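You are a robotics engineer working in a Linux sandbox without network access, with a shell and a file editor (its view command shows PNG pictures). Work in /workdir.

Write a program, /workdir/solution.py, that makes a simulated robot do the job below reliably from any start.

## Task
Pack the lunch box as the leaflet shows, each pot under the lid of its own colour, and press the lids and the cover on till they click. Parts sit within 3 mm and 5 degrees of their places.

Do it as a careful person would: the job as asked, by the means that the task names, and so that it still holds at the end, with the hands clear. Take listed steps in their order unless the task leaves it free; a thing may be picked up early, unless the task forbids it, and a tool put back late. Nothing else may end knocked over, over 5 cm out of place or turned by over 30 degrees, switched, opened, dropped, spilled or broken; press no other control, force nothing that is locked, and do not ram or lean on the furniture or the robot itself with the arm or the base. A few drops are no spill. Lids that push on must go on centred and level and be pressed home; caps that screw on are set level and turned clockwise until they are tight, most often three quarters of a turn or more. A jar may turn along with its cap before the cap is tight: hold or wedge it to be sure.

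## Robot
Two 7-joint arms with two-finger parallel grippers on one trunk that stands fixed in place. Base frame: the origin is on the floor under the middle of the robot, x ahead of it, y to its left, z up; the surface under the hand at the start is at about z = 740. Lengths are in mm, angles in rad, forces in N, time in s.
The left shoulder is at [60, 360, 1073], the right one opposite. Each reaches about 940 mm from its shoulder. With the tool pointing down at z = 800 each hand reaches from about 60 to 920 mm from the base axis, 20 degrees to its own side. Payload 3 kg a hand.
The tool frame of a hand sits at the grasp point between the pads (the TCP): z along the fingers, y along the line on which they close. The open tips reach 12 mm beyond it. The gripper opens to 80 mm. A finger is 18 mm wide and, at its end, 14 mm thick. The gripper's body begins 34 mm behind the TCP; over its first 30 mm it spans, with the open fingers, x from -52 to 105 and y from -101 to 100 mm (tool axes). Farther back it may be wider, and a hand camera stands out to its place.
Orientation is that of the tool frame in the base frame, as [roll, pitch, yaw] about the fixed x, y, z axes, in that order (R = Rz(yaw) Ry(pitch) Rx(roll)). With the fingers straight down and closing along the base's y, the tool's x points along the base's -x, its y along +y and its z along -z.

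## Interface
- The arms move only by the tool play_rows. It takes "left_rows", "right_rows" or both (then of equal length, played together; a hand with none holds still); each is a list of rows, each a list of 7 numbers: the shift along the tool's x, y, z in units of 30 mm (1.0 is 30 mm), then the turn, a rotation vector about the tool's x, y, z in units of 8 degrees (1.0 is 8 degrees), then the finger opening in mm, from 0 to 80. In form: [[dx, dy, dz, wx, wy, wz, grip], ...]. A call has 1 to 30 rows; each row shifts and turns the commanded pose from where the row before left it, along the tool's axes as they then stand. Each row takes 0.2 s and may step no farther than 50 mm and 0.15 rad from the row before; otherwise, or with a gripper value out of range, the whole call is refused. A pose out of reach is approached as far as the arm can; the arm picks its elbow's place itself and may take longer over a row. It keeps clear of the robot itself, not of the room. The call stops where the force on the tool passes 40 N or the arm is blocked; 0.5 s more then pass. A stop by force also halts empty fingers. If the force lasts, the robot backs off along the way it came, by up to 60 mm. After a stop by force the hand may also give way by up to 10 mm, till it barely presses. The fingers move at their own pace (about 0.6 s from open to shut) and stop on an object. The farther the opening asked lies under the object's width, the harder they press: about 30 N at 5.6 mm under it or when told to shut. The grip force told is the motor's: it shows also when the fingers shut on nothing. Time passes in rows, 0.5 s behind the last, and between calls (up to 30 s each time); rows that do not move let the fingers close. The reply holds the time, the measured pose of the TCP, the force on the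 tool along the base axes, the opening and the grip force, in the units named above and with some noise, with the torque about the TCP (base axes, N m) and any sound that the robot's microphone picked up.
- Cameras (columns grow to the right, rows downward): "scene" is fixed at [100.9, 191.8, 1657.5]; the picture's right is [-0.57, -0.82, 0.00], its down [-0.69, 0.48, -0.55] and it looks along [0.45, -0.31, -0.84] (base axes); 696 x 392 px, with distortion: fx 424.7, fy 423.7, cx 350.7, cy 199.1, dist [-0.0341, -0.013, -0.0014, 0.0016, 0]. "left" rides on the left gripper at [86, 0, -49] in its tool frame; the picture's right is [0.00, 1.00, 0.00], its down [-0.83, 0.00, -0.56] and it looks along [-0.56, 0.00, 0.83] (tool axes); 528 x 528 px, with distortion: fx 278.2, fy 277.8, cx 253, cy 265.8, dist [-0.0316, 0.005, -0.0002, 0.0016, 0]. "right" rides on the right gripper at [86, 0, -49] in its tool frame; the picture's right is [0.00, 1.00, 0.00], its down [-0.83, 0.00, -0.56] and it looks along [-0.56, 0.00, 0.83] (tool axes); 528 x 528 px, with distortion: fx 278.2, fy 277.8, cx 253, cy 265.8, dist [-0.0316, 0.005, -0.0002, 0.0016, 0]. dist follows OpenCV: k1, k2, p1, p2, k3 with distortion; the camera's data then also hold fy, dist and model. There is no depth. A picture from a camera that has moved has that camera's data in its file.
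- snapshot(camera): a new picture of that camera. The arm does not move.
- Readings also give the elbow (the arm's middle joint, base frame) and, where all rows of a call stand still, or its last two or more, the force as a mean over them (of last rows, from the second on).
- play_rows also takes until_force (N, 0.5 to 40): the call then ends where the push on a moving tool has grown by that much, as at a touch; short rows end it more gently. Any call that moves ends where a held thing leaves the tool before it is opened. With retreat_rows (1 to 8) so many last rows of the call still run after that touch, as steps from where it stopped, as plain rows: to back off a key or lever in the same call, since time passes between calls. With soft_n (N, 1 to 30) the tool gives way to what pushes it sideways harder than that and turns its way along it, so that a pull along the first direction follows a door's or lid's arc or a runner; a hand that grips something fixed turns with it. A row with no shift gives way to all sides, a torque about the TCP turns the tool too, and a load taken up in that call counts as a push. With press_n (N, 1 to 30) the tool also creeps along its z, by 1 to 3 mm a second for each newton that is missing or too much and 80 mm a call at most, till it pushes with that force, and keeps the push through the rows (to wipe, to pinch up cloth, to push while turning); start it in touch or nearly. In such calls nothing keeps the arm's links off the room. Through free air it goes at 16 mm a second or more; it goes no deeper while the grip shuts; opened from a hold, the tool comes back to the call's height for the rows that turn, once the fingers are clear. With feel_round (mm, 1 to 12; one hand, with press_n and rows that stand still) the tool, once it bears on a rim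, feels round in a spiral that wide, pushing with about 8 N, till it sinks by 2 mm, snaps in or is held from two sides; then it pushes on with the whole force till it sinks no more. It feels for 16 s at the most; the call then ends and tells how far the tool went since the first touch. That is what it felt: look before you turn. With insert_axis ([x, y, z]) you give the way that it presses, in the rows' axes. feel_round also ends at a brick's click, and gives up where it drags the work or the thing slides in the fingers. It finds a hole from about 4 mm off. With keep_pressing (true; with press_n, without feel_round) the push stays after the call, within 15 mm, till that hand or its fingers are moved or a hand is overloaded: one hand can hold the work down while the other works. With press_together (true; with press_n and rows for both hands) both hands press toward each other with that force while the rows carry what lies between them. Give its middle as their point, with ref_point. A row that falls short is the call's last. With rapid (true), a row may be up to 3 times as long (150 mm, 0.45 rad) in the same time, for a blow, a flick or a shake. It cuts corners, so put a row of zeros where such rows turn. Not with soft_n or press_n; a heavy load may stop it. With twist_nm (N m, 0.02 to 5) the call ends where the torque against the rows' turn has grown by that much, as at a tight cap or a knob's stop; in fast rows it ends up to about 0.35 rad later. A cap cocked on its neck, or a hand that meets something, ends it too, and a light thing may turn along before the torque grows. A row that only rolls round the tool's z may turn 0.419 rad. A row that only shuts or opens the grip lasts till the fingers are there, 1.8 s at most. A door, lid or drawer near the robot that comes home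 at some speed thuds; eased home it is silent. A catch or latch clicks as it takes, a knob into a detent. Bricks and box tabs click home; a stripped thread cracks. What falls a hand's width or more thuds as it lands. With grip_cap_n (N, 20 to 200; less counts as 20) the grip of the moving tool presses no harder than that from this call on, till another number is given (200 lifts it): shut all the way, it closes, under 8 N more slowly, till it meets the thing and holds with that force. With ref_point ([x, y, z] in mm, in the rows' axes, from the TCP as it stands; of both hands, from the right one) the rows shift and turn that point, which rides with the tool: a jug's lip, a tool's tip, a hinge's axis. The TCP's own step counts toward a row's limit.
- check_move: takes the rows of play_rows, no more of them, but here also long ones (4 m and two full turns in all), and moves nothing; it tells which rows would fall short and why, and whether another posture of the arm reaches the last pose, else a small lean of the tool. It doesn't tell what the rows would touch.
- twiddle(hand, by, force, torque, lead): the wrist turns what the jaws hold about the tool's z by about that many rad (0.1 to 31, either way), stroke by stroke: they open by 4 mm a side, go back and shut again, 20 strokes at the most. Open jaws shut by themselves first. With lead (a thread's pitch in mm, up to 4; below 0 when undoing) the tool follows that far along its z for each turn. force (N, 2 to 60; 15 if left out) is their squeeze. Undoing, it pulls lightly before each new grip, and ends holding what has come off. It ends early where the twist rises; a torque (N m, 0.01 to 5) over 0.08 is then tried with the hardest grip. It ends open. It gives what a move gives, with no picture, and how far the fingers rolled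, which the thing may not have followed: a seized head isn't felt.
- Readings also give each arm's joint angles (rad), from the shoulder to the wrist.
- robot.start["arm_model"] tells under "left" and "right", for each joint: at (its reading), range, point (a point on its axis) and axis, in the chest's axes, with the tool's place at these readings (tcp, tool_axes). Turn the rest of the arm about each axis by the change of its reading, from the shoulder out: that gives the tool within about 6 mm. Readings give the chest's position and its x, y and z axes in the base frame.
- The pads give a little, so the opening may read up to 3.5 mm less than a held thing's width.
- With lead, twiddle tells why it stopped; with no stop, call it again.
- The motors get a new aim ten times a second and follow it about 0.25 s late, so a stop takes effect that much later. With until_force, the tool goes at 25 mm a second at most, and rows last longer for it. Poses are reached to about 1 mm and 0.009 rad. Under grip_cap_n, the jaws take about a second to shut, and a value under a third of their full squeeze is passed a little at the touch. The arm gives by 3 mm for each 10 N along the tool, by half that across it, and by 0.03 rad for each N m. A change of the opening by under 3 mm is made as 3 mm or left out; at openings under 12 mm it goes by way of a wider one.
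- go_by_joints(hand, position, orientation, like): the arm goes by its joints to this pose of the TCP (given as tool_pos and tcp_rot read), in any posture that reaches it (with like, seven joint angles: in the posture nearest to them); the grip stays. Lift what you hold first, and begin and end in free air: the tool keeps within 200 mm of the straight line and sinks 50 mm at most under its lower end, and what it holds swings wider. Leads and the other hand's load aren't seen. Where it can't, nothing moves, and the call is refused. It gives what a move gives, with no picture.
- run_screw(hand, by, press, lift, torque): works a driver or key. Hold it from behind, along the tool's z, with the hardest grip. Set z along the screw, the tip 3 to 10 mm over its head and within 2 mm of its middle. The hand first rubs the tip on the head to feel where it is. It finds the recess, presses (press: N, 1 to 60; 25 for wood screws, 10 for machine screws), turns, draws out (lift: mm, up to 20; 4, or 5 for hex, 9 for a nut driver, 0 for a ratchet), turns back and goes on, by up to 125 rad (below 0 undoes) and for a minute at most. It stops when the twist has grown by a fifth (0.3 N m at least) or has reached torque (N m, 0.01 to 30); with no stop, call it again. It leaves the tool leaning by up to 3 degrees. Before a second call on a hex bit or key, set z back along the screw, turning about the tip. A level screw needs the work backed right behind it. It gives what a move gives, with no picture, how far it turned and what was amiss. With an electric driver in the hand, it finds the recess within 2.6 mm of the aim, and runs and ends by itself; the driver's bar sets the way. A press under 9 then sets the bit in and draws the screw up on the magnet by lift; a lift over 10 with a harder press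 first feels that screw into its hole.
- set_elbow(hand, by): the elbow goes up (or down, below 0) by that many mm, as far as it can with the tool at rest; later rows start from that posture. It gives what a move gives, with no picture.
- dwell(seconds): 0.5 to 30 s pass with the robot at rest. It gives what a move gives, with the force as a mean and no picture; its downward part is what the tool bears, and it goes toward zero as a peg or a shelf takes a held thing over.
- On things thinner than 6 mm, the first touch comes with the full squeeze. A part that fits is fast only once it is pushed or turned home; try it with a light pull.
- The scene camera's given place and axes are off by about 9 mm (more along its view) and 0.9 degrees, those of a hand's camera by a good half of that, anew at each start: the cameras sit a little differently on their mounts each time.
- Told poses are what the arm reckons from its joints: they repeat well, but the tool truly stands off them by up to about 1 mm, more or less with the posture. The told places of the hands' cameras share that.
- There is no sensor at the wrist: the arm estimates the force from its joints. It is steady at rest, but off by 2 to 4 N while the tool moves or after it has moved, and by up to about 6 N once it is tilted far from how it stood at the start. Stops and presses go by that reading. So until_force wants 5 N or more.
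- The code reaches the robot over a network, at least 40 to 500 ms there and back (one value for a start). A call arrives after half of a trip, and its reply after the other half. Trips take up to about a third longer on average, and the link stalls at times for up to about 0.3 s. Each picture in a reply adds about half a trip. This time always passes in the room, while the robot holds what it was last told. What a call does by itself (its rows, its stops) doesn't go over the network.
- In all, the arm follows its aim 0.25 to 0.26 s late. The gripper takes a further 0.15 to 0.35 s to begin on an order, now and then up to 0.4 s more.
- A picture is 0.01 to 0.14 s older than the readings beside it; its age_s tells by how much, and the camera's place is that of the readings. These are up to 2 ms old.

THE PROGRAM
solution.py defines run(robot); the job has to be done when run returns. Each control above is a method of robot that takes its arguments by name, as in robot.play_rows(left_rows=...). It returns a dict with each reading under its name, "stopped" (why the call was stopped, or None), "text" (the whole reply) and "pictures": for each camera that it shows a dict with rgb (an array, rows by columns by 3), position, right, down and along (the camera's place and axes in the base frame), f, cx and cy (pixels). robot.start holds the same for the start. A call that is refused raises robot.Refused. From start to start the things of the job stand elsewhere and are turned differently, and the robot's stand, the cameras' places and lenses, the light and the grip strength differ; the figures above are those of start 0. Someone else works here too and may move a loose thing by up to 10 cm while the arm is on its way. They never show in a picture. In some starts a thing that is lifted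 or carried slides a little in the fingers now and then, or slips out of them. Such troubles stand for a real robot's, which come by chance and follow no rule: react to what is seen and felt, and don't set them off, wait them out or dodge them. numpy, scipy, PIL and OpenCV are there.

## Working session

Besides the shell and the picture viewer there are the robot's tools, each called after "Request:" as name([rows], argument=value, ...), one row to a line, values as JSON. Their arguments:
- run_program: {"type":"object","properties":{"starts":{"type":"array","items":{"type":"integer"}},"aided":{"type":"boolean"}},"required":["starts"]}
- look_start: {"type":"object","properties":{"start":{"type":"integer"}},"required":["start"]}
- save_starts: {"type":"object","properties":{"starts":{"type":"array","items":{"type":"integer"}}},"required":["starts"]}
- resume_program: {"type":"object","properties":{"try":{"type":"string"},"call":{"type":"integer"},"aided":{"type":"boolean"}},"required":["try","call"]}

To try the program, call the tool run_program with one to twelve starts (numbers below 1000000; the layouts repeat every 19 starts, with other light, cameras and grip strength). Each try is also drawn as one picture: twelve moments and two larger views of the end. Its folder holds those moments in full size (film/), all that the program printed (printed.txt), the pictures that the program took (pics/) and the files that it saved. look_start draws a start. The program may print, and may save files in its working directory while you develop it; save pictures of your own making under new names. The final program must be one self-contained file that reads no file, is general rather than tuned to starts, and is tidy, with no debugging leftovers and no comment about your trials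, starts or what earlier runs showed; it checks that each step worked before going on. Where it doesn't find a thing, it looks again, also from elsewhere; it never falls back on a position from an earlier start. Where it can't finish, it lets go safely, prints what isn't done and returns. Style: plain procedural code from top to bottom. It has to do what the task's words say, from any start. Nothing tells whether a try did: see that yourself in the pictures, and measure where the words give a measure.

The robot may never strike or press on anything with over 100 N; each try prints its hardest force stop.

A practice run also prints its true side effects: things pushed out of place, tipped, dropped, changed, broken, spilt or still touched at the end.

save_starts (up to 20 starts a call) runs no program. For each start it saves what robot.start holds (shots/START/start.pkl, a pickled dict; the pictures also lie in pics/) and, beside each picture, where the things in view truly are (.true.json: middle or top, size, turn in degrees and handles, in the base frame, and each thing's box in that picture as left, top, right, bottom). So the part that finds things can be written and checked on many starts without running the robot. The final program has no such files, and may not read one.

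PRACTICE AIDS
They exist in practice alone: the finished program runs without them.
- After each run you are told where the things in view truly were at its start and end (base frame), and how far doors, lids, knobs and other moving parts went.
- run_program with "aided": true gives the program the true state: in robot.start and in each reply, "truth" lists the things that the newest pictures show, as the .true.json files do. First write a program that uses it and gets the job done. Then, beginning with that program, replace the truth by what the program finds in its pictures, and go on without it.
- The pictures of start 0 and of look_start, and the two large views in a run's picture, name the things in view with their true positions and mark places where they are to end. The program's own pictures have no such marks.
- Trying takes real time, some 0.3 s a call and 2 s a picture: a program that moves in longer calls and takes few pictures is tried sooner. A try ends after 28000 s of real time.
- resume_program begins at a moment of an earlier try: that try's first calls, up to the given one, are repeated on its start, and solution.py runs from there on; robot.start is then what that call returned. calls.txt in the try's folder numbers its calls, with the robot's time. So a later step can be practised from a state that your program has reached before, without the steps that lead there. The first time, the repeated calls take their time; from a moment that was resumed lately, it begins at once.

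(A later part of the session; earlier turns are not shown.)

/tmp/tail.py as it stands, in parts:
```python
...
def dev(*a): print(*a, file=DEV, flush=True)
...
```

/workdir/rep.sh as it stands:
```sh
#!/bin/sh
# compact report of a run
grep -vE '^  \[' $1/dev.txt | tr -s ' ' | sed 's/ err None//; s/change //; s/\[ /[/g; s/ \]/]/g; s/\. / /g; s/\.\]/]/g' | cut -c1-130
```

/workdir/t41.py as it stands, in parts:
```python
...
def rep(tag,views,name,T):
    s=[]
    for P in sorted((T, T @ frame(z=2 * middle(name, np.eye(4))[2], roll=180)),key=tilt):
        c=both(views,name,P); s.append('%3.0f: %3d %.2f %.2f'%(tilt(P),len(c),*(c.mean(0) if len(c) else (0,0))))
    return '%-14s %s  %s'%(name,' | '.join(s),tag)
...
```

Request:
run_program(starts=[100,101,102,103,104,105,106,107,108,109,110,111], aided=true)

```text
start 100: the program ran to its end; ended at 1103 s after 548 calls; force stops 0; side effects: none; picture: runs/025_start100/film.png
truly, at the start (base frame, mm): lunch box middle [677.0, -13.0, 753.0], turned -92.0 degrees; white divider middle [549.0, -208.0, 760.0], turned -94.0 degrees; orange divider middle [591.0, -211.0, 760.0], turned -94.0 degrees; red pot middle [673.0, 191.0, 761.0], turned 31.0 degrees; yellow pot middle [513.0, -61.0, 761.0], turned -10.0 degrees; green pot middle [809.0, -81.0, 761.0], turned 43.0 degrees; blue pot middle [473.0, 174.0, 761.0], turned -61.0 degrees; ice pack middle [649.0, -241.0, 757.0], turned 0.0 degrees; picnic spoon middle [427.0, -203.0, 746.0], turned -79.0 degrees; red lid middle [575.0, 194.0, 746.0], turned -143.0 degrees; yellow lid middle [800.0, 100.0, 746.0], turned 66.0 degrees; green lid middle [500.0, 69.0, 746.0], turned -80.0 degrees; blue lid middle [876.0, 287.0, 746.0],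 turned -112.0 degrees; lunch box cover middle [769.0, -262.0, 768.0], turned -97.0 degrees; slotted block middle [570.0, -210.0, 746.0], turned -94.0 degrees; grinding cone middle [580.0, 385.0, 753.0], turned -90.0 degrees
truly, at the end (base frame, mm): lunch box middle [678.0, -12.0, 753.0], turned -92.0 degrees; white divider middle [679.0, 15.0, 760.0], turned -92.0 degrees; yellow pot middle [709.0, -19.0, 765.0], turned -56.0 degrees; ice pack middle [677.0, -79.0, 761.0], turned -91.0 degrees; picnic spoon middle [677.0, -77.0, 779.0], turned -92.0 degrees; red lid middle [711.0, 46.0, 783.0], turned -128.0 degrees; yellow lid middle [709.0, -19.0, 783.0], turned 31.0 degrees; green lid middle [649.0, 48.0, 783.0], turned -126.0 degrees; blue lid middle [647.0, -18.0, 783.0], turned 79.0 degrees; lunch box cover middle [678.0, -12.0, 787.0], turned -92.0 degrees; napkin middle [473.0, -549.0, 759.0], its own corners [[562.0, -509.0, 741.0], [558.0, -607.0, 744.0], [455.0, -642.0, 741.0], [416.0, -438.0, 743.0]], 25% lying open; thumb nut middle [580.0, 510.0, 746.0], turned -90.0 degrees; thumb nut middle [580.0, 452.0, 746.0], turned -90.0 degrees; bearing bush middle [637.0, 510.0, 749.0], turned -90.0 degrees; grinding cone middle [580.0, 385.0, 753.0], turned -90.0 degrees; red slat middle [410.0, -870.0, 746.0], turned -92.0 degrees

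start 101: the program ran to its end; ended at 887 s after 471 calls; force stops 0; side effects: none; picture: runs/025_start101/film.png
truly, at the start (base frame, mm): lunch box middle [630.0, -30.0, 753.0], turned -90.0 degrees; white divider middle [486.0, -237.0, 760.0], turned -94.0 degrees; orange divider middle [528.0, -240.0, 760.0], turned -94.0 degrees; red pot middle [713.0, 133.0, 761.0], turned 7.0 degrees; yellow pot middle [495.0, 181.0, 761.0], turned -84.0 degrees; green pot middle [442.0, -101.0, 761.0], turned -15.0 degrees; blue pot middle [508.0, 64.0, 761.0], turned -140.0 degrees; ice pack middle [327.0, -214.0, 757.0], turned -118.0 degrees; picnic spoon middle [457.0, -380.0, 746.0], turned -72.0 degrees; red lid middle [582.0, 227.0, 746.0], turned 7.0 degrees; yellow lid middle [761.0, -55.0, 746.0], turned -42.0 degrees; green lid middle [607.0, 129.0, 746.0], turned 22.0 degrees; blue lid middle [833.0, 289.0, 746.0], turned 175.0 degrees; lunch box cover middle [685.0, -261.0, 768.0], turned -78.0 degrees; dome nut middle [592.0, 385.0, 751.0], turned -90.0 degrees; grinding cone middle [530.0, 385.0, 753.0], turned -90.0 degrees
truly, at the end (base frame, mm): lunch box middle [631.0, -29.0, 753.0], turned -90.0 degrees; white divider middle [631.0, -2.0, 760.0], turned -90.0 degrees; orange divider middle [631.0, -2.0, 760.0], turned 180.0 degrees; red pot middle [662.0, 30.0, 765.0], turned 26.0 degrees; yellow pot middle [661.0, -35.0, 765.0], turned -132.0 degrees; blue pot middle [600.0, -35.0, 765.0], turned 175.0 degrees; red lid middle [662.0, 30.0, 783.0], turned 59.0 degrees; yellow lid middle [661.0, -35.0, 783.0], turned -16.0 degrees; green lid middle [599.0, 30.0, 783.0], turned -21.0 degrees; blue lid middle [600.0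, -35.0, 783.0], turned 53.0 degrees; lunch box cover middle [631.0, -29.0, 787.0], turned -90.0 degrees; napkin middle [423.0, -549.0, 759.0], its own corners [[512.0, -509.0, 741.0], [508.0, -607.0, 744.0], [405.0, -642.0, 741.0], [366.0, -438.0, 743.0]], 25% lying open; red slat middle [360.0, -870.0, 746.0], turned -92.0 degrees; red slat middle [420.0, -870.0, 746.0], turned -89.0 degrees; red slat middle [480.0, -870.0, 746.0], turned -86.0 degrees

start 102: the program ran to its end; ended at 1030 s after 526 calls; force stops 0; side effects: none; picture: runs/025_start102/film.png
truly, at the start (base frame, mm): lunch box middle [694.0, -88.0, 753.0], turned 174.0 degrees; white divider middle [570.0, -330.0, 760.0], turned -75.0 degrees; orange divider middle [611.0, -320.0, 760.0], turned -75.0 degrees; red pot middle [545.0, -74.0, 761.0], turned 3.0 degrees; yellow pot middle [432.0, 122.0, 761.0], turned -50.0 degrees; green pot middle [613.0, 177.0, 761.0], turned 71.0 degrees; blue pot middle [403.0, -56.0, 761.0], turned 129.0 degrees; ice pack middle [590.0, -463.0, 757.0], turned -67.0 degrees; picnic spoon middle [479.0, -187.0, 746.0], turned -130.0 degrees; red lid middle [731.0, 72.0, 746.0], turned -157.0 degrees; yellow lid middle [850.0, 165.0, 746.0], turned 12.0 degrees; green lid middle [826.0, 62.0, 746.0], turned 55.0 degrees; blue lid middle [581.0, 59.0, 746.0], turned -43.0 degrees; lunch box cover middle [764.0, -304.0, 768.0], turned -90.0 degrees; slotted block middle [591.0, -325.0, 746.0], turned -75.0 degrees; grinding cone middle [580.0, 285.0, 753.0], turned -90.0 degrees
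truly, at the end (base frame, mm): lunch box middle [695.0, -88.0, 753.0], turned 174.0 degrees; white divider middle [721.0, -90.0, 760.0], turned 174.0 degrees; orange divider middle [722.0, -90.0, 760.0], turned -96.0 degrees; red pot middle [750.0, -125.0, 765.0], turned -29.0 degrees; yellow pot middle [685.0, -118.0, 765.0], turned -113.0 degrees; ice pack middle [631.0, -82.0, 761.0], turned -6.0 degrees; picnic spoon middle [631.0, -82.0, 779.0], turned 175.0 degrees; red lid middle [750.0, -125.0, 783.0], turned 124.0 degrees; yellow lid middle [685.0, -118.0, 783.0], turned -71.0 degrees; green lid middle [757.0, -64.0, 783.0], turned -52.0 degrees; blue lid middle [691.0, -56.0, 783.0], turned -82.0 degrees; lunch box cover middle [695.0, -88.0, 787.0], turned 174.0 degrees; napkin middle [473.0, -649.0, 759.0], its own corners [[562.0, -609.0, 741.0], [558.0, -707.0, 744.0], [455.0, -742.0, 741.0], [416.0, -538.0, 743.0]], 25% lying open; thumb nut middle [580.0, 410.0, 746.0], turned -90.0 degrees; thumb nut middle [580.0, 352.0, 746.0], turned -90.0 degrees; bearing bush middle [637.0, 410.0, 749.0], turned -90.0 degrees

start 103: the program ran to its end; ended at 832 s after 477 calls; force stops 0; side effects: none; picture: runs/025_start103/film.png
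truly, at the start (base frame, mm): lunch box middle [568.0, -135.0, 753.0], turned 165.0 degrees; white divider middle [491.0, -364.0, 760.0], turned -101.0 degrees; orange divider middle [532.0, -372.0, 760.0], turned -101.0 degrees; red pot middle [568.0, 147.0, 761.0], turned -84.0 degrees; yellow pot middle [678.0, 6.0, 761.0], turned -124.0 degrees; green pot middle [478.0, 130.0, 761.0], turned 64.0 degrees; blue pot middle [679.0, 161.0, 761.0], turned -156.0 degrees; ice pack middle [752.0, -177.0, 757.0], turned 17.0 degrees; picnic spoon middle [606.0, -371.0, 746.0], turned -175.0 degrees; red lid middle [563.0, 22.0, 746.0], turned 162.0 degrees; yellow lid middle [767.0, -54.0, 746.0], turned 22.0 degrees; green lid middle [334.0, -19.0, 746.0], turned -177.0 degrees; blue lid middle [806.0, 159.0, 746.0], turned 38.0 degrees; lunch box cover middle [732.0, -358.0, 768.0], turned -90.0 degrees; grinding cone middle [530.0, 285.0, 753.0], turned -90.0 degrees; thumb nut middle [530.0, 352.0, 746.0], turned -90.0 degrees
truly, at the end (base frame, mm): lunch box middle [569.0, -134.0, 753.0], turned 165.0 degrees; white divider middle [594.0, -141.0, 760.0], turned 165.0 degrees; orange divider middle [595.0, -141.0, 760.0], turned -105.0 degrees; red pot middle [618.0, -180.0, 765.0], turned 173.0 degrees; yellow pot middle [554.0, -163.0, 765.0], turned -167.0 degrees; green pot middle [634.0, -120.0, 765.0], turned 4.0 degrees; blue pot middle [570.0, -102.0, 765.0], turned -148.0 degrees; ice pack middle [506.0, -117.0, 761.0], turned -15.0 degrees; picnic spoon middle [506.0, -118.0, 779.0], turned 165.0 degrees; red lid middle [618.0, -180.0, 783.0], turned 105.0 degrees; yellow lid middle [554.0, -163.0, 783.0], turned 35.0 degrees; green lid middle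 [634.0, -120.0, 783.0], turned 153.0 degrees; blue lid middle [570.0, -102.0, 783.0], turned 39.0 degrees; lunch box cover middle [569.0, -134.0, 787.0], turned 165.0 degrees; napkin middle [423.0, -649.0, 759.0], its own corners [[512.0, -609.0, 741.0], [508.0, -707.0, 744.0], [405.0, -742.0, 741.0], [366.0, -538.0, 743.0]], 25% lying open; thumb nut middle [530.0, 410.0, 746.0], turned -90.0 degrees

start 104: the program ran to its end; ended at 866 s after 522 calls; force stops 0; side effects: none; picture: runs/025_start104/film.png
truly, at the start (base frame, mm): lunch box middle [662.0, -89.0, 753.0], turned 8.0 degrees; white divider middle [439.0, -267.0, 760.0], turned -80.0 degrees; orange divider middle [481.0, -260.0, 760.0], turned -80.0 degrees; red pot middle [557.0, 164.0, 761.0], turned -53.0 degrees; yellow pot middle [453.0, -56.0, 761.0], turned 150.0 degrees; green pot middle [672.0, 77.0, 761.0], turned 24.0 degrees; blue pot middle [897.0, 203.0, 761.0], turned -173.0 degrees; ice pack middle [464.0, -137.0, 757.0], turned 91.0 degrees; picnic spoon middle [395.0, -417.0, 746.0], turned -4.0 degrees; red lid middle [760.0, 118.0, 746.0], turned -108.0 degrees; yellow lid middle [768.0, 216.0, 746.0], turned 15.0 degrees; green lid middle [342.0, -62.0, 746.0], turned 65.0 degrees; blue lid middle [572.0, 73.0, 746.0], turned 170.0 degrees; lunch box cover middle [683.0, -350.0, 768.0], turned -167.0 degrees; crank grip middle [650.0, 283.0, 758.0], turned -90.0 degrees; grinding cone middle [530.0, 335.0, 753.0], turned -90.0 degrees
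truly, at the end (base frame, mm): lunch box middle [663.0, -89.0, 753.0], turned 8.0 degrees; white divider middle [637.0, -93.0, 760.0], turned -172.0 degrees; orange divider middle [637.0, -93.0, 760.0], turned -82.0 degrees; yellow pot middle [665.0, -57.0, 765.0], turned 117.0 degrees; green pot middle [608.0, -128.0, 765.0], turned 0.0 degrees; blue pot middle [674.0, -119.0, 765.0], turned 92.0 degrees; ice pack middle [727.0, -81.0, 761.0], turned -172.0 degrees; picnic spoon middle [728.0, -79.0, 779.0], turned 8.0 degrees; red lid middle [599.0, -67.0, 783.0], turned 156.0 degrees; yellow lid middle [665.0, -57.0, 783.0], turned 21.0 degrees; green lid middle [608.0, -128.0, 783.0], turned 27.0 degrees; blue lid middle [674.0, -119.0, 783.0], turned 134.0 degrees; lunch box cover middle [663.0, -89.0, 787.0], turned -172.0 degrees; napkin middle [423.0, -599.0, 759.0], its own corners [[512.0, -559.0, 741.0], [508.0, -657.0, 744.0], [405.0, -692.0, 741.0], [366.0, -488.0, 743.0]], 25% lying open; thumb nut middle [530.0, 460.0, 746.0], turned -90.0 degrees; thumb nut middle [530.0, 402.0, 746.0], turned -90.0 degrees

start 105: the program ran to its end; ended at 991 s after 592 calls; force stops 0; side effects: none; picture: runs/025_start105/film.png
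truly, at the start (base frame, mm): lunch box middle [677.0, -212.0, 753.0], turned -8.0 degrees; white divider middle [513.0, -430.0, 760.0], turned -81.0 degrees; orange divider middle [554.0, -423.0, 760.0], turned -81.0 degrees; red pot middle [536.0, 21.0, 761.0], turned 91.0 degrees; yellow pot middle [342.0, 55.0, 761.0], turned -135.0 degrees; green pot middle [443.0, 19.0, 761.0], turned 97.0 degrees; blue pot middle [718.0, 34.0, 761.0], turned -147.0 degrees; ice pack middle [394.0, -442.0, 757.0], turned 24.0 degrees; picnic spoon middle [456.0, -288.0, 746.0], turned -136.0 degrees; red lid middle [472.0, -133.0, 746.0], turned -25.0 degrees; yellow lid middle [732.0, 135.0, 746.0], turned 73.0 degrees; green lid middle [589.0, -65.0, 746.0], turned 62.0 degrees; blue lid middle [856.0, 82.0, 746.0], turned 135.0 degrees; lunch box cover middle [699.0, -465.0, 768.0], turned -117.0 degrees; slotted block middle [533.0, -426.0, 746.0], turned -81.0 degrees; crank grip middle [650.0, 183.0, 758.0], turned -90.0 degrees
truly, at the end (base frame, mm): lunch box middle [677.0, -212.0, 753.0], turned -8.0 degrees; white divider middle [651.0, -208.0, 760.0], turned 172.0 degrees; orange divider middle [651.0, -209.0, 760.0], turned -99.0 degrees; red pot middle [622.0, -173.0, 765.0], turned 39.0 degrees; yellow pot middle [688.0, -182.0, 765.0], turned 162.0 degrees; green pot middle [613.0, -234.0, 765.0], turned 46.0 degrees; blue pot middle [678.0, -244.0, 765.0], turned 176.0 degrees; ice pack middle [742.0, -222.0, 761.0], turned -8.0 degrees; picnic spoon middle [741.0, -221.0, 779.0], turned -9.0 degrees; red lid middle [622.0, -173.0, 783.0], turned -63.0 degrees; yellow lid middle [688.0, -182.0, 783.0], turned -88.0 degrees; green lid middle [613.0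, -234.0, 783.0], turned 25.0 degrees; blue lid middle [678.0, -244.0, 783.0], turned 47.0 degrees; lunch box cover middle [677.0, -212.0, 787.0], turned 172.0 degrees; napkin middle [423.0, -699.0, 759.0], its own corners [[512.0, -659.0, 741.0], [508.0, -757.0, 744.0], [405.0, -792.0, 741.0], [366.0, -588.0, 743.0]], 25% lying open; slotted block middle [533.0, -426.0, 746.0], turned -81.0 degrees

start 106: the program ran to its end; ended at 804 s after 475 calls; force stops 0; side effects: none; picture: runs/025_start106/film.png
truly, at the start (base frame, mm): lunch box middle [630.0, -80.0, 753.0], turned -90.0 degrees; white divider middle [495.0, -285.0, 760.0], turned -104.0 degrees; orange divider middle [535.0, -295.0, 760.0], turned -104.0 degrees; red pot middle [371.0, -142.0, 761.0], turned 49.0 degrees; yellow pot middle [459.0, -21.0, 761.0], turned -13.0 degrees; green pot middle [465.0, -107.0, 761.0], turned -142.0 degrees; blue pot middle [633.0, 80.0, 761.0], turned 127.0 degrees; ice pack middle [613.0, -273.0, 757.0], turned 9.0 degrees; picnic spoon middle [526.0, -414.0, 746.0], turned 104.0 degrees; red lid middle [798.0, 230.0, 746.0], turned -142.0 degrees; yellow lid middle [589.0, 200.0, 746.0], turned -25.0 degrees; green lid middle [757.0, -68.0, 746.0], turned 43.0 degrees; blue lid middle [350.0, 179.0, 746.0], turned 55.0 degrees; lunch box cover middle [732.0, -308.0, 768.0], turned -90.0 degrees; grinding cone middle [530.0, 335.0, 753.0], turned -90.0 degrees; crank grip middle [650.0, 283.0, 758.0], turned -90.0 degrees
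truly, at the end (base frame, mm): lunch box middle [631.0, -80.0, 753.0], turned -90.0 degrees; white divider middle [631.0, -53.0, 760.0], turned -90.0 degrees; orange divider middle [631.0, -54.0, 760.0], turned 180.0 degrees; red pot middle [662.0, -21.0, 765.0], turned 8.0 degrees; yellow pot middle [662.0, -87.0, 765.0], turned -58.0 degrees; green pot middle [600.0, -21.0, 765.0], turned -178.0 degrees; blue pot middle [599.0, -87.0, 765.0], turned 86.0 degrees; ice pack middle [630.0, -146.0, 761.0], turned -90.0 degrees; picnic spoon middle [632.0, -146.0, 779.0], turned -90.0 degrees; red lid middle [662.0, -21.0, 783.0], turned 81.0 degrees; yellow lid middle [662.0, -87.0, 783.0], turned 4.0 degrees; green lid middle [600.0, -21.0, 783.0], turned 77.0 degrees; lunch box cover middle [631.0, -80.0, 787.0], turned -90.0 degrees; napkin middle [423.0, -599.0, 759.0], its own corners [[512.0, -559.0, 741.0], [508.0, -657.0, 744.0], [405.0, -692.0, 741.0], [366.0, -488.0, 743.0]], 25% lying open; bearing bush middle [587.0, 460.0, 749.0], turned -90.0 degrees; pillar middle [659.0, 450.0, 781.0], turned -90.0 degrees

start 107: the program ran to its end; ended at 1077 s after 513 calls; force stops 0; side effects: none; picture: runs/025_start107/film.png
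truly, at the start (base frame, mm): lunch box middle [614.0, -50.0, 753.0], turned -83.0 degrees; white divider middle [505.0, -277.0, 760.0], turned -90.0 degrees; orange divider middle [547.0, -277.0, 760.0], turned -90.0 degrees; red pot middle [446.0, 9.0, 761.0], turned -24.0 degrees; yellow pot middle [394.0, 94.0, 761.0], turned 56.0 degrees; green pot middle [453.0, -144.0, 761.0], turned -7.0 degrees; blue pot middle [555.0, 147.0, 761.0], turned 97.0 degrees; ice pack middle [623.0, -302.0, 757.0], turned -1.0 degrees; picnic spoon middle [589.0, -435.0, 746.0], turned 18.0 degrees; red lid middle [894.0, 192.0, 746.0], turned 5.0 degrees; yellow lid middle [756.0, -3.0, 746.0], turned 135.0 degrees; green lid middle [679.0, 135.0, 746.0], turned 6.0 degrees; blue lid middle [765.0, 121.0, 746.0], turned 100.0 degrees; lunch box cover middle [734.0, -304.0, 768.0], turned -90.0 degrees; crank grip middle [650.0, 283.0, 758.0], turned -90.0 degrees; grinding cone middle [530.0, 335.0, 753.0], turned -90.0 degrees
truly, at the end (base frame, mm): lunch box middle [616.0, -50.0, 753.0], turned -83.0 degrees; white divider middle [612.0, -23.0, 760.0], turned -83.0 degrees; orange divider middle [613.0, -23.0, 760.0], turned -173.0 degrees; yellow pot middle [647.0, -52.0, 765.0], turned -7.0 degrees; green pot middle [577.0, 6.0, 765.0], turned -25.0 degrees; blue pot middle [585.0, -60.0, 765.0], turned 64.0 degrees; ice pack middle [624.0, -116.0, 761.0], turned -83.0 degrees; picnic spoon middle [623.0, -116.0, 779.0], turned -83.0 degrees; red lid middle [638.0, 12.0, 783.0], turned 12.0 degrees; yellow lid middle [647.0, -52.0, 783.0], turned 153.0 degrees; green lid middle [577.0, 6.0, 783.0], turned 119.0 degrees; blue lid middle [585.0, -60.0, 783.0],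 turned 19.0 degrees; lunch box cover middle [616.0, -50.0, 787.0], turned -83.0 degrees; napkin middle [423.0, -599.0, 759.0], its own corners [[512.0, -559.0, 741.0], [508.0, -657.0, 744.0], [405.0, -692.0, 741.0], [366.0, -488.0, 743.0]], 25% lying open; thumb nut middle [530.0, 460.0, 746.0], turned -90.0 degrees; thumb nut middle [530.0, 402.0, 746.0], turned -90.0 degrees

start 108: the program ran to its end; ended at 885 s after 488 calls; force stops 0; side effects: none; picture: runs/025_start108/film.png
truly, at the start (base frame, mm): lunch box middle [684.0, -193.0, 753.0], turned 5.0 degrees; white divider middle [544.0, -405.0, 760.0], turned -75.0 degrees; orange divider middle [584.0, -395.0, 760.0], turned -75.0 degrees; red pot middle [817.0, 55.0, 761.0], turned -71.0 degrees; yellow pot middle [435.0, -16.0, 761.0], turned 95.0 degrees; green pot middle [474.0, -219.0, 761.0], turned 112.0 degrees; blue pot middle [482.0, -119.0, 761.0], turned 121.0 degrees; ice pack middle [388.0, -221.0, 757.0], turned 167.0 degrees; picnic spoon middle [556.0, -525.0, 746.0], turned -74.0 degrees; red lid middle [692.0, 110.0, 746.0], turned -66.0 degrees; yellow lid middle [800.0, -58.0, 746.0], turned 1.0 degrees; green lid middle [501.0, 128.0, 746.0], turned -27.0 degrees; blue lid middle [600.0, 4.0, 746.0], turned 166.0 degrees; lunch box cover middle [757.0, -391.0, 768.0], turned -94.0 degrees; grinding cone middle [580.0, 235.0, 753.0], turned -90.0 degrees; slotted block middle [564.0, -400.0, 746.0], turned -75.0 degrees
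truly, at the end (base frame, mm): lunch box middle [685.0, -194.0, 753.0], turned 5.0 degrees; white divider middle [658.0, -196.0, 760.0], turned -175.0 degrees; orange divider middle [658.0, -196.0, 760.0], turned -85.0 degrees; red pot middle [623.0, -168.0, 765.0], turned -43.0 degrees; yellow pot middle [687.0, -162.0, 765.0], turned 55.0 degrees; green pot middle [627.0, -230.0, 765.0], turned 149.0 degrees; blue pot middle [693.0, -225.0, 765.0], turned 99.0 degrees; ice pack middle [749.0, -188.0, 761.0], turned -175.0 degrees; picnic spoon middle [750.0, -188.0, 779.0], turned 5.0 degrees; red lid middle [623.0, -168.0, 783.0], turned -127.0 degrees; yellow lid middle [687.0, -162.0, 783.0], turned 58.0 degrees; green lid middle [627.0, -230.0, 783.0], turned -75.0 degrees; blue lid middle [693.0, -225.0, 783.0], turned 144.0 degrees; lunch box cover middle [685.0, -194.0, 787.0], turned -175.0 degrees; napkin middle [473.0, -699.0, 759.0], its own corners [[562.0, -659.0, 741.0], [558.0, -757.0, 744.0], [455.0, -792.0, 741.0], [416.0, -588.0, 743.0]], 25% lying open; slotted block middle [564.0, -400.0, 746.0], turned -75.0 degrees

start 109: the program ran to its end; ended at 1079 s after 533 calls; force stops 0; side effects: none; picture: runs/025_start109/film.png
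truly, at the start (base frame, mm): lunch box middle [612.0, -124.0, 753.0], turned 18.0 degrees; white divider middle [560.0, -357.0, 760.0], turned -80.0 degrees; orange divider middle [601.0, -349.0, 760.0], turned -80.0 degrees; red pot middle [719.0, 69.0, 761.0], turned -94.0 degrees; yellow pot middle [634.0, 115.0, 761.0], turned -41.0 degrees; green pot middle [522.0, 16.0, 761.0], turned -169.0 degrees; blue pot middle [640.0, 203.0, 761.0], turned -52.0 degrees; ice pack middle [723.0, -303.0, 757.0], turned -1.0 degrees; picnic spoon middle [691.0, -429.0, 746.0], turned -12.0 degrees; red lid middle [803.0, 125.0, 746.0], turned 176.0 degrees; yellow lid middle [844.0, -56.0, 746.0], turned -123.0 degrees; green lid middle [839.0, 28.0, 746.0], turned 179.0 degrees; blue lid middle [794.0, -155.0, 746.0], turned -36.0 degrees; lunch box cover middle [832.0, -358.0, 768.0], turned -90.0 degrees; slotted block middle [580.0, -353.0, 746.0], turned -80.0 degrees; grinding cone middle [630.0, 285.0, 753.0], turned -90.0 degrees
truly, at the end (base frame, mm): lunch box middle [613.0, -125.0, 753.0], turned 18.0 degrees; orange divider middle [588.0, -133.0, 760.0], turned -72.0 degrees; green pot middle [565.0, -172.0, 765.0], turned 165.0 degrees; blue pot middle [628.0, -152.0, 765.0], turned -109.0 degrees; ice pack middle [675.0, -106.0, 761.0], turned 18.0 degrees; picnic spoon middle [675.0, -105.0, 779.0], turned 18.0 degrees; green lid middle [565.0, -172.0, 783.0], turned 104.0 degrees; blue lid middle [628.0, -152.0, 783.0], turned -40.0 degrees; lunch box cover middle [613.0, -125.0, 787.0], turned -162.0 degrees; napkin middle [523.0, -649.0, 759.0], its own corners [[612.0, -609.0, 741.0], [608.0, -707.0, 744.0], [505.0, -742.0, 741.0], [466.0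, -538.0, 743.0]], 25% lying open; slotted block middle [580.0, -353.0, 746.0], turned -80.0 degrees

start 110: the program ran to its end; ended at 1060 s after 519 calls; force stops 0; side effects: none; picture: runs/025_start110/film.png
truly, at the start (base frame, mm): lunch box middle [630.0, -230.0, 753.0], turned -90.0 degrees; white divider middle [462.0, -412.0, 760.0], turned -112.0 degrees; orange divider middle [501.0, -428.0, 760.0], turned -112.0 degrees; red pot middle [661.0, 21.0, 761.0], turned 78.0 degrees; yellow pot middle [330.0, -68.0, 761.0], turned -107.0 degrees; green pot middle [761.0, 34.0, 761.0], turned -53.0 degrees; blue pot middle [492.0, -242.0, 761.0], turned -165.0 degrees; ice pack middle [622.0, -466.0, 757.0], turned -2.0 degrees; picnic spoon middle [535.0, -593.0, 746.0], turned -178.0 degrees; red lid middle [465.0, 52.0, 746.0], turned -49.0 degrees; yellow lid middle [749.0, -291.0, 746.0], turned -72.0 degrees; green lid middle [772.0, -187.0, 746.0], turned 61.0 degrees; blue lid middle [572.0, 53.0, 746.0], turned -55.0 degrees; lunch box cover middle [736.0, -451.0, 768.0], turned -86.0 degrees; crank grip middle [650.0, 133.0, 758.0], turned -90.0 degrees; dome nut middle [592.0, 185.0, 751.0], turned -90.0 degrees
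truly, at the end (base frame, mm): lunch box middle [631.0, -229.0, 753.0], turned -90.0 degrees; white divider middle [631.0, -203.0, 760.0], turned -90.0 degrees; orange divider middle [632.0, -203.0, 760.0], turned 180.0 degrees; red pot middle [662.0, -171.0, 765.0], turned 44.0 degrees; yellow pot middle [662.0, -236.0, 765.0], turned -156.0 degrees; green pot middle [600.0, -169.0, 765.0], turned -124.0 degrees; blue pot middle [600.0, -236.0, 765.0], turned -178.0 degrees; ice pack middle [631.0, -296.0, 761.0], turned -90.0 degrees; picnic spoon middle [632.0, -295.0, 779.0], turned -90.0 degrees; red lid middle [662.0, -171.0, 783.0], turned -102.0 degrees; yellow lid middle [662.0, -236.0, 783.0], turned -71.0 degrees; green lid middle [600.0, -169.0, 783.0], turned 94.0 degrees; blue lid middle [600.0, -236.0, 783.0], turned -99.0 degrees; lunch box cover middle [631.0, -229.0, 787.0], turned -90.0 degrees; napkin middle [423.0, -749.0, 759.0], its own corners [[512.0, -709.0, 741.0], [508.0, -807.0, 744.0], [405.0, -842.0, 741.0], [366.0, -638.0, 743.0]], 25% lying open; slotted block middle [481.0, -420.0, 746.0], turned -112.0 degrees

start 111: the program ran to its end; ended at 845 s after 457 calls; force stops 0; side effects: none; picture: runs/025_start111/film.png
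truly, at the start (base frame, mm): lunch box middle [630.0, -230.0, 753.0], turned -90.0 degrees; white divider middle [487.0, -438.0, 760.0], turned -86.0 degrees; orange divider middle [529.0, -435.0, 760.0], turned -86.0 degrees; red pot middle [372.0, -148.0, 761.0], turned 153.0 degrees; yellow pot middle [640.0, -47.0, 761.0], turned 26.0 degrees; green pot middle [465.0, -277.0, 761.0], turned -11.0 degrees; blue pot middle [480.0, -167.0, 761.0], turned 46.0 degrees; ice pack middle [612.0, -454.0, 757.0], turned 7.0 degrees; picnic spoon middle [395.0, -576.0, 746.0], turned -70.0 degrees; red lid middle [699.0, 60.0, 746.0], turned -33.0 degrees; yellow lid middle [750.0, -267.0, 746.0], turned -163.0 degrees; green lid middle [533.0, 9.0, 746.0], turned -167.0 degrees; blue lid middle [812.0, 46.0, 746.0], turned -57.0 degrees; lunch box cover middle [732.0, -458.0, 768.0], turned -90.0 degrees; crank grip middle [650.0, 133.0, 758.0], turned -90.0 degrees; mill hopper middle [778.0, 190.0, 763.0], turned -90.0 degrees
truly, at the end (base frame, mm): lunch box middle [631.0, -229.0, 753.0], turned -90.0 degrees; white divider middle [632.0, -202.0, 760.0], turned -90.0 degrees; orange divider middle [632.0, -203.0, 760.0], turned 180.0 degrees; red pot middle [662.0, -171.0, 765.0], turned 125.0 degrees; yellow pot middle [662.0, -237.0, 765.0], turned -7.0 degrees; green pot middle [600.0, -170.0, 765.0], turned -20.0 degrees; blue pot middle [600.0, -237.0, 765.0], turned 18.0 degrees; ice pack middle [631.0, -296.0, 761.0], turned -90.0 degrees; picnic spoon middle [633.0, -294.0, 779.0], turned -90.0 degrees; red lid middle [662.0, -171.0, 783.0], turned -77.0 degrees; yellow lid middle [662.0, -237.0, 783.0], turned -120.0 degrees; green lid middle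 [600.0, -170.0, 783.0], turned 147.0 degrees; blue lid middle [600.0, -237.0, 783.0], turned -147.0 degrees; lunch box cover middle [631.0, -229.0, 787.0], turned -90.0 degrees; napkin middle [423.0, -749.0, 759.0], its own corners [[512.0, -709.0, 741.0], [508.0, -807.0, 744.0], [405.0, -842.0, 741.0], [366.0, -638.0, 743.0]], 25% lying open; slotted block middle [508.0, -437.0, 746.0], turned -86.0 degrees
```

```bash
cd /workdir && cat > sum.sh <<'E'
#!/bin/sh
for d in runs/$1_*; do echo "== $d"; ./rep.sh $d | grep -E 'SLIP|DROP|FOUND|TROUBLE|HANDED|drag|ferry|False|Traceback' | cut -c1-100; grep FINAL $d/dev.txt; grep INSERTED $d/dev.txt | awk '$(NF-1)>14' ; done
E
chmod +x sum.sh; ./sum.sh 025
```

```text
== runs/025_start100
SPOT yellow pot False 0.00/131 [0 0 0 0] err [63.8 -25.6 0] tilt 0/0
FOUND yellow pot pics 31-39 [451 -35 740 59] err [0.5 0.3 0] tilt 0/0 13s
TAKE green pot right ferry cost 30 slant 12/12 w 49 [810 -80 740 32] 
SLIP green pot
FOUND green pot pics 44-52 [806 -110 740 179] err [-0.2 0.2 0] tilt 0/0 4s
TAKE blue lid left ferry cost 71 slant 31/31 w 56 [876 287 740 47] 
FINAL wd 0.7/0/-0 od 1.4/0/1 rp 0.7/0 yp 0.5/0 gp 0.4/0 bp 0.3/0 rl 0.7/0 yl 0.5/0 gl 0.4/0 bl 0.3/0 ip 1.8/0/1 ss 0.9/0/-0 cc 0.0/1/-0
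INSERTED orange divider True 17 calls
INSERTED green lid True 19 calls
== runs/025_start101
SPOT red lid False 0.00/122 [-0 -0 0 0] err [-79.1 41.7 0] tilt 0/0
FOUND red lid pics 40-48 [663 183 740 36] err [-1.2 -0.6 0] tilt 0/0 8s
FINAL wd 0.6/0/-0 od 0.6/0/-0 rp 0.5/0 yp 1.1/0 gp 0.9/0 bp 0.7/0 rl 0.5/0 yl 1.1/0 gl 0.9/0 bl 0.7/0 ip 0.9/0/-1 ss 0.9/0/-1 cc 0.0/1/-0
== runs/025_start102
TAKE red lid left ferry cost 17 slant 0/0 w 56 [731 72 740 -47] 
TAKE yellow lid left ferry cost 32 slant 12/12 w 56 [850 165 740 -44] 
TAKE green lid left ferry cost 37 slant 12/12 w 56 [826 62 740 -18] 
FINAL wd 0.6/0/-0 od 0.9/0/-0 rp 1.2/0 yp 0.5/0 gp 1.1/0 bp 0.7/0 rl 1.2/0 yl 0.5/0 gl 1.1/0 bl 0.7/0 ip 1.1/0/-0 ss 1.1/0/1 cc 0.0/1/-0
INSERTED white divider True 15 calls
INSERTED red lid True 18 calls
== runs/025_start103
SPOT red lid False 0.00/127 [0 0 0 0] err [-17.4 -86 0] tilt 0/0
FOUND red lid pics 40-48 [580 106 740 160] err [0.3 -0.9 0] tilt 0/0 6s
SPOT box False 1.00/3 [0 -0 0 0] err [-0.1 -1.6 0] tilt 0/0
PLACED green lid False [-0.04 -0.07] 0.28/61
FINAL wd 0.5/0/0 od 0.5/0/0 rp 0.5/0 yp 1.0/0 gp 0.5/0 bp 0.9/0 rl 0.5/0 yl 1.0/0 gl 0.5/0 bl 0.9/0 ip 0.2/0/0 ss 1.2/0/0 cc 0.0/1/0
INSERTED green lid True 18 calls
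== runs/025_start104
TAKE blue pot left ferry cost 50 slant 31/31 w 49 [897 204 740 -32] 
FINAL wd 0.3/0/-0 od 0.3/0/-0 rp 0.8/0 yp 0.4/0 gp 0.6/0 bp 0.3/0 rl 0.8/0 yl 0.4/0 gl 0.6/0 bl 0.3/0 ip 1.5/0/-0 ss 0.8/0/-0 cc 0.0/1/-0
INSERTED orange divider True 17 calls
INSERTED blue pot True 16 calls
== runs/025_start105
TAKE yellow lid left ferry cost 25 slant 0/0 w 56 [731 134 740 30] 
SPOT yellow lid False 0.00/120 [-0 0 0 -0] err [-22 -56 0.1] tilt 0/0
FOUND yellow lid pics 44-52 [520 31 740 153] err [-2 0.1 0] tilt 0/0 8s
TAKE blue lid left ferry cost 44 slant 24/24 w 56 [856 81 740 -48] 
FOUND ice pack pics 66-74 [394 -443 740 113] err [-1.3 0.6 0] tilt 0/0 10s
FINAL wd 0.2/0/0 od 0.9/0/-1 rp 0.9/0 yp 0.3/0 gp 0.7/0 bp 1.1/0 rl 0.9/0 yl 0.3/0 gl 0.7/0 bl 1.1/0 ip 0.5/0/0 ss 0.9/0/-1 cc 0.0/1/0
== runs/025_start106
FINAL wd 0.6/0/-0 od 0.4/0/-0 rp 0.4/0 yp 0.4/0 gp 0.4/0 bp 1.1/0 rl 0.4/0 yl 0.4/0 gl 0.4/0 bl 1.1/0 ip 1.2/0/-0 ss 1.2/0/-0 cc 0.0/1/-0
INSERTED white divider True 16 calls
== runs/025_start107
SLIP red pot
FOUND red pot pics 28-36 [519 -8 740 128] err [1.1 0.4 0] tilt 0/0 6s
SPOT yellow pot False 0.00/124 [-0 0 0 0] err [-70.2 -38.4 0] tilt 0/0
FOUND yellow pot pics 41-49 [468 133 740 141] err [1.8 0.3 0] tilt 0/0 13s
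TAKE red lid left ferry cost 57 slant 31/31 w 56 [895 191 740 -45] 
FINAL wd 1.1/0/-0 od 0.8/0/-0 rp 1.6/0 yp 0.9/0 gp 1.3/0 bp 1.1/0 rl 1.6/0 yl 0.9/0 gl 1.3/0 bl 1.1/0 ip 1.1/0/-0 ss 1.6/0/-0 cc 0.0/1/-0
INSERTED white divider True 16 calls
== runs/025_start108
TAKE red pot left ferry cost 31 slant 12/12 w 49 [817 56 740 -42] 
SPOT red pot False 0.01/143 [0 -0 0 -0] err [43.2 -30.4 0] tilt 0/0
FOUND red pot pics 28-36 [774 87 740 28] err [-0.4 0.7 0] tilt 0/0 8s
TAKE yellow lid right ferry cost 30 slant 12/12 w 56 [801 -57 740 10] 
FINAL wd 0.8/0/-0 od 0.8/0/-0 rp 0.6/0 yp 1.8/0 gp 1.7/0 bp 1.6/0 rl 0.6/0 yl 1.8/0 gl 1.7/0 bl 1.6/0 ip 1.1/0/-0 ss 0.1/0/-0 cc 0.0/1/-0
== runs/025_start109
SLIP white divider
FOUND white divider pics 22-30 [569 -323 753 87] err [1.6 -1.1 -0] tilt 0/0 4s
TAKE yellow lid right ferry cost 47 slant 24/24 w 56 [846 -57 740 44] 
TAKE green lid left ferry cost 44 slant 24/24 w 56 [840 27 740 -42] 
TAKE ice pack right ferry cost 94 slant 12/12 w 47 [724 -304 740 89] 
FINAL wd 0.2/0/0 od 0.2/0/0 rp 1.2/0 yp 0.6/0 gp 1.1/0 bp 0.9/0 rl 1.2/0 yl 0.6/0 gl 1.1/0 bl 0.9/0 ip 1.0/0/0 ss 0.3/0/0 cc 0.0/1/0
INSERTED yellow lid True 48 calls
== runs/025_start110
SPOT cover False 0.00/107 [0 0 0 0] err [55.6 -18 0.5] tilt 0/0
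FOUND cover pics 68-76 [681 -435 740 93] err [0 -1.3 0.5] tilt 0/0 3s
FINAL wd 0.4/0/0 od 1.0/0/0 rp 1.3/0 yp 0.3/0 gp 0.5/0 bp 0.5/0 rl 1.3/0 yl 0.3/0 gl 0.5/0 bl 0.5/0 ip 1.6/0/0 ss 1.3/0/0 cc 0.0/1/0
INSERTED cover True 15 calls
== runs/025_start111
TAKE blue lid left ferry cost 32 slant 12/12 w 56 [814 45 740 -45] 
TAKE spoon right drag cost 26 slant 0/0 w 0 [395 -576 740 20] 
FINAL wd 1.1/0/0 od 1.0/0/0 rp 1.3/0 yp 1.3/0 gp 0.5/0 bp 1.5/0 rl 1.3/0 yl 1.3/0 gl 0.5/0 bl 1.5/0 ip 1.6/0/0 ss 2.2/0/0 cc 0.0/1/0
INSERTED green lid True 20 calls
```

```bash
cd /workdir && cat t36.py | head -30; grep -n -v -E 'PIC' runs/025_start109/dev.txt | sed -n '/TAKE yellow lid right ferry/,/TAKE green lid/p' | grep -v -E 'travel|park' | cut -c1-170 | sed 's/the force on the tool changed.*/TOUCH/' | tail -62
```

```text
from off import *
import re
E={}; 
for d in sys.argv[1:]:
    L=entries(d); TR={}
    for e in L:
        for t in e['truth'] or []: TR[t['name']]=t
    st=L[-1]['state']; 
    if 'cover' not in st['packed']: continue
    b=TR['lunch box']; c=TR['lunch box cover']
    box=frame(*(np.array(b['centre'][:2])+c['centre'][:2])/2,TABLE,heading(st['things']['box']))
    line=[]
    txt=open(d+'/dev.txt').read()
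    for n in [c+' lid' for c in COLOURS]+['spoon','ice pack']:
        t=TR[TN.get(n,n)]; e=apply(inverse(box@KIT[n].seat),t['centre'])[:2]
        m=re.findall(r'PLACED %s \[\s*(\S+)\s+(\S+)\s*\]'%n,txt); mine=np.array(m[-1],float)
        E.setdefault(n,[]).append(np.r_[e,mine]); line.append('%s %5.1f %5.1f (%4.1f %4.1f)'%(n[0],*e,*mine))
    print(d[-7:],'box %4.1f %4.1f'%tuple(apply(inverse(box),st['things']['box'][:3,3])[:2]),' '.join(line[:5]))
for n,v in E.items():
    v=np.array(v); print(n,'mean',v.mean(0),'sd',v.std(0),'diff sd',(v[:,:2]-v[:,2:]).std(0))
368:HOLD yellow lid [-0.4 -0.2  0.   0. ] 1.00/116 err [ 0.6 -0.5  0.4] tilt 0/0
369:SPOT box True 0.91/128 change [0.8 0.3 0.  0.1] err [1.5 0.1 0. ] tilt 0/0
370:SPOT yellow pot True 1.00/118 change [ 0.3  0.5  0.  -0. ] err [ 1.2 -0.6 -0. ] tilt 0/0
371:  [309] insert>insert>move r n=12 pos [606.8 -92.8 813.7] F [-1.   1.5  0.4] w 54.3 37.0
372:  [310] insert>line_up>move r n=2 pos [607.  -92.7 808.5] F [-2.3  0.6  0.1] w 54.3 36.6
373:  [311] insert>insert>line_up r n=4 pos [607.4 -92.8 798.6] F [-0.6 -0.7  2.2] w 54.3 37.0
374:  [312] insert>insert>line_up r n=4 pos [608.2 -93.  798.6] F [-1.1  0.5  0.6] w 54.3 36.7
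375:  [313] insert>insert>line_up r n=4 pos [608.1 -92.8 798.3] F [-0.3 -0.3  1.2] w 54.3 36.9
376:  [314] insert>insert>line_up r n=4 pos [608.4 -94.1 798.6] F [-1.3 -0.4  0.1] w 54.3 36.7
377:  [315] insert>insert>line_up r n=4 pos [609.  -93.2 798.3] F [-1.1 -0.2 -0.5] w 54.3 37.0
378:  [316] insert>insert>lower r n=6 pos [608.9 -93.1 798. ] F [-1.2  0.   0. ] w 54.3 37.5 stopped in row 5 (right hand): TOUCH
379:  [317] insert>insert>move r n=5 pos [608.6 -93.2 817.5] F [-2.  -0.7 -0.1] w 54.3 36.8
383:HOLD yellow lid [ 0. -0. -0.  0.] 1.00/116 err [ 0.8 -0.9 -0.2] tilt 0/0
384:SPOT box True 0.91/135 change [-0.1 -0.5  0.  -0. ] err [ 1.6 -0.4  0. ] tilt 0/0
385:SPOT yellow pot True 1.00/121 change [0.3 0.5 0.  0. ] err [ 1.  -0.6 -0. ] tilt 0/0
386:  [321] insert>insert>move r n=12 pos [609.3 -92.8 817.2] F [-1.   1.2  0.6] w 54.3 36.7
387:  [322] insert>line_up>move r n=2 pos [608.9 -93.1 812.2] F [-0.2  0.8  1.4] w 54.3 37.2
388:  [323] insert>insert>line_up r n=4 pos [608.8 -93.4 801.6] F [-1.5 -0.4  1.1] w 54.3 36.5
389:  [324] insert>insert>lower r n=9 pos [608.9 -93.3 797.9] F [-2.2  0.2  1.4] w 54.3 37.1 stopped in row 8 (right hand): TOUCH
390:  [325] insert>insert>move r n=5 pos [608.1 -93.2 818.1] F [-0.9  0.8  0. ] w 54.3 37.0
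394:HOLD yellow lid [ 0.  0. -0.  0.] 1.00/116 err [ 1.7 -0.1  0.1] tilt 0/0
395:SPOT box True 0.92/132 change [0.3 0.2 0.  0. ] err [ 1.8 -0.1  0. ] tilt 0/0
396:SPOT yellow pot True 0.99/120 change [-0.2  0.   0.   0. ] err [ 1.1 -0.4 -0. ] tilt 0/0
397:  [329] insert>insert>move r n=11 pos [609.2 -92.1 817.9] F [-1.7 -0.1  0. ] w 54.3 37.0
398:  [330] insert>line_up>move r n=2 pos [609.1 -91.7 812.6] F [-1.2 -0.8  0.8] w 54.3 36.4
399:  [331] insert>insert>line_up r n=4 pos [609.6 -91.7 802.4] F [-1.  -0.8  1.9] w 54.3 36.8
400:  [332] insert>insert>line_up r n=4 pos [609.1 -92.2 802.9] F [-2.1  0.9  0.6] w 54.3 36.9
401:  [333] insert>insert>lower r n=11 pos [609.  -92.4 798.1] F [-3.1 -1.1  1.1] w 54.3 37.6 stopped in row 9 (right hand): TOUCH
402:  [334] insert>insert>move r n=5 pos [609.1 -92.  817.9] F [-1.   0.7 -0.2] w 54.3 37.0
406:HOLD yellow lid [-0.  0.  0.  0.] 1.00/116 err [ 1.1 -0.8  0.8] tilt 0/0
407:SPOT box True 0.94/131 change [-0.   0.1  0.   0. ] err [ 1.8 -0.   0. ] tilt 0/0
408:SPOT yellow pot True 0.99/121 change [ 0.1 -0.1  0.  -0. ] err [ 1.1 -0.3 -0. ] tilt 0/0
409:  [338] insert>insert>move r n=12 pos [608.4 -93.9 817.5] F [-0.9  0.3 -0.7] w 54.3 37.0
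410:  [339] insert>line_up>move r n=2 pos [608.3 -93.6 812.1] F [-1.2  0.   0.9] w 54.3 36.8
411:  [340] insert>insert>line_up r n=4 pos [608.4 -93.3 801.5] F [-2.4  0.   0.1] w 54.3 36.5
412:  [341] insert>insert>line_up r n=4 pos [607.8 -94.4 801.5] F [-1.7 -0.7  1.2] w 54.3 37.5
413:  [342] insert>insert>line_up r n=4 pos [607.5 -94.3 802.2] F [-1.9 -0.4  0.4] w 54.3 36.8
414:  [343] insert>insert>line_up r n=4 pos [608.3 -94.3 801.9] F [-1.1  0.6  0.9] w 54.3 36.7
415:  [344] insert>insert>lower r n=10 pos [608.3 -93.8 797.9] F [-0.9  0.2  1.3] w 54.3 37.3 stopped in row 7 (right hand): TOUCH
416:  [345] insert>insert>move r n=5 pos [608.7 -94.2 817.5] F [-0.9 -0.1 -0.6] w 54.3 36.8
420:HOLD yellow lid [-0.  0.  0.  0.] 0.99/116 err [ 0.7  0.1 -0.2] tilt 0/0
421:SPOT box True 0.92/133 change [-0.3 -0.2  0.   0. ] err [ 1.5 -0.3  0. ] tilt 0/0
422:SPOT yellow pot True 1.00/122 change [-0.1 -0.2  0.   0. ] err [ 1.  -0.8 -0. ] tilt 0/0
423:  [349] insert>insert>move r n=12 pos [608.2 -92.8 817.5] F [-0.6 -0.1  0.1] w 54.3 37.0
424:  [350] insert>line_up>move r n=2 pos [608.3 -92.8 811.4] F [-0.2 -0.7  1.5] w 54.3 36.7
425:  [351] insert>insert>line_up r n=4 pos [608.5 -92.7 801.3] F [-1.9  0.   0.7] w 54.0 36.0
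426:  [352] insert>insert>line_up r n=4 pos [607.2 -93.  801.6] F [-1.3  0.   0.3] w 54.0 36.1
427:  [353] insert>insert>lower r n=9 pos [607.5 -92.3 794. ] F [-2.5 -0.5  3.8] w 54.0 36.5
428:INSERTED yellow lid True 48 calls
429:  [354] press>press>lower r n=28 pos [608.3 -92.7 792.8] F [-3.4  0.6  2.7] w 54.0 36.0 heard: snap stopped in row 15 (right hand): TOUCH
430:PRESSED True 40.8
431:  [355] centre>rise>move r n=2 pos [607.8 -92.7 794.9] F [-2.   0.2 -0.5] w 54.0 35.6
432:  [356] centre>line_up>move r n=2 pos [608.7 -93.2 798.9] F [-0.8 -0.6 -1.8] w 54.0 36.6
433:  [357] fasten>centre>line_up r n=4 pos [608.7 -93.3 794.9] F [-1.2 -0.1  0.2] w 54.0 35.2
434:  [358] fasten>centre>line_up r n=4 pos [609.7 -93.9 794.9] F [-1.6 -0.5 -0.5] w 54.0 35.8
435:  [359] fasten>centre>line_up r n=4 pos [610. -93. 795.] F [-2.  -0.6 -0.3] w 54.0 35.6
436:  [360] fasten>centre>lower r n=3 pos [610.  -92.9 792.9] F [-2.2 -1.1  2.2] w 54.0 36.3
437:  [361] fasten>let_go>set_grip r n=3 pos [609.8 -92.9 792.4] F [-0.8 -0.2  0.7] w 61.0 0.1
438:  [362] let_go>rise>move r n=8 pos [609.5 -92.6 816.7] F [-2.4 -1.6  0.3] w 61.0 0.1
442:SPOT box True 0.95/289 change [-0.   0.3  0.   0.1] err [ 1.4 -0.1  0. ] tilt 0/0
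443:PLACED yellow lid True [ 0.04 -0.42] 1.00/73
444:TAKE green lid left ferry cost 44 slant 24/24 w 56 [840.  27. 740. -42.] 
```

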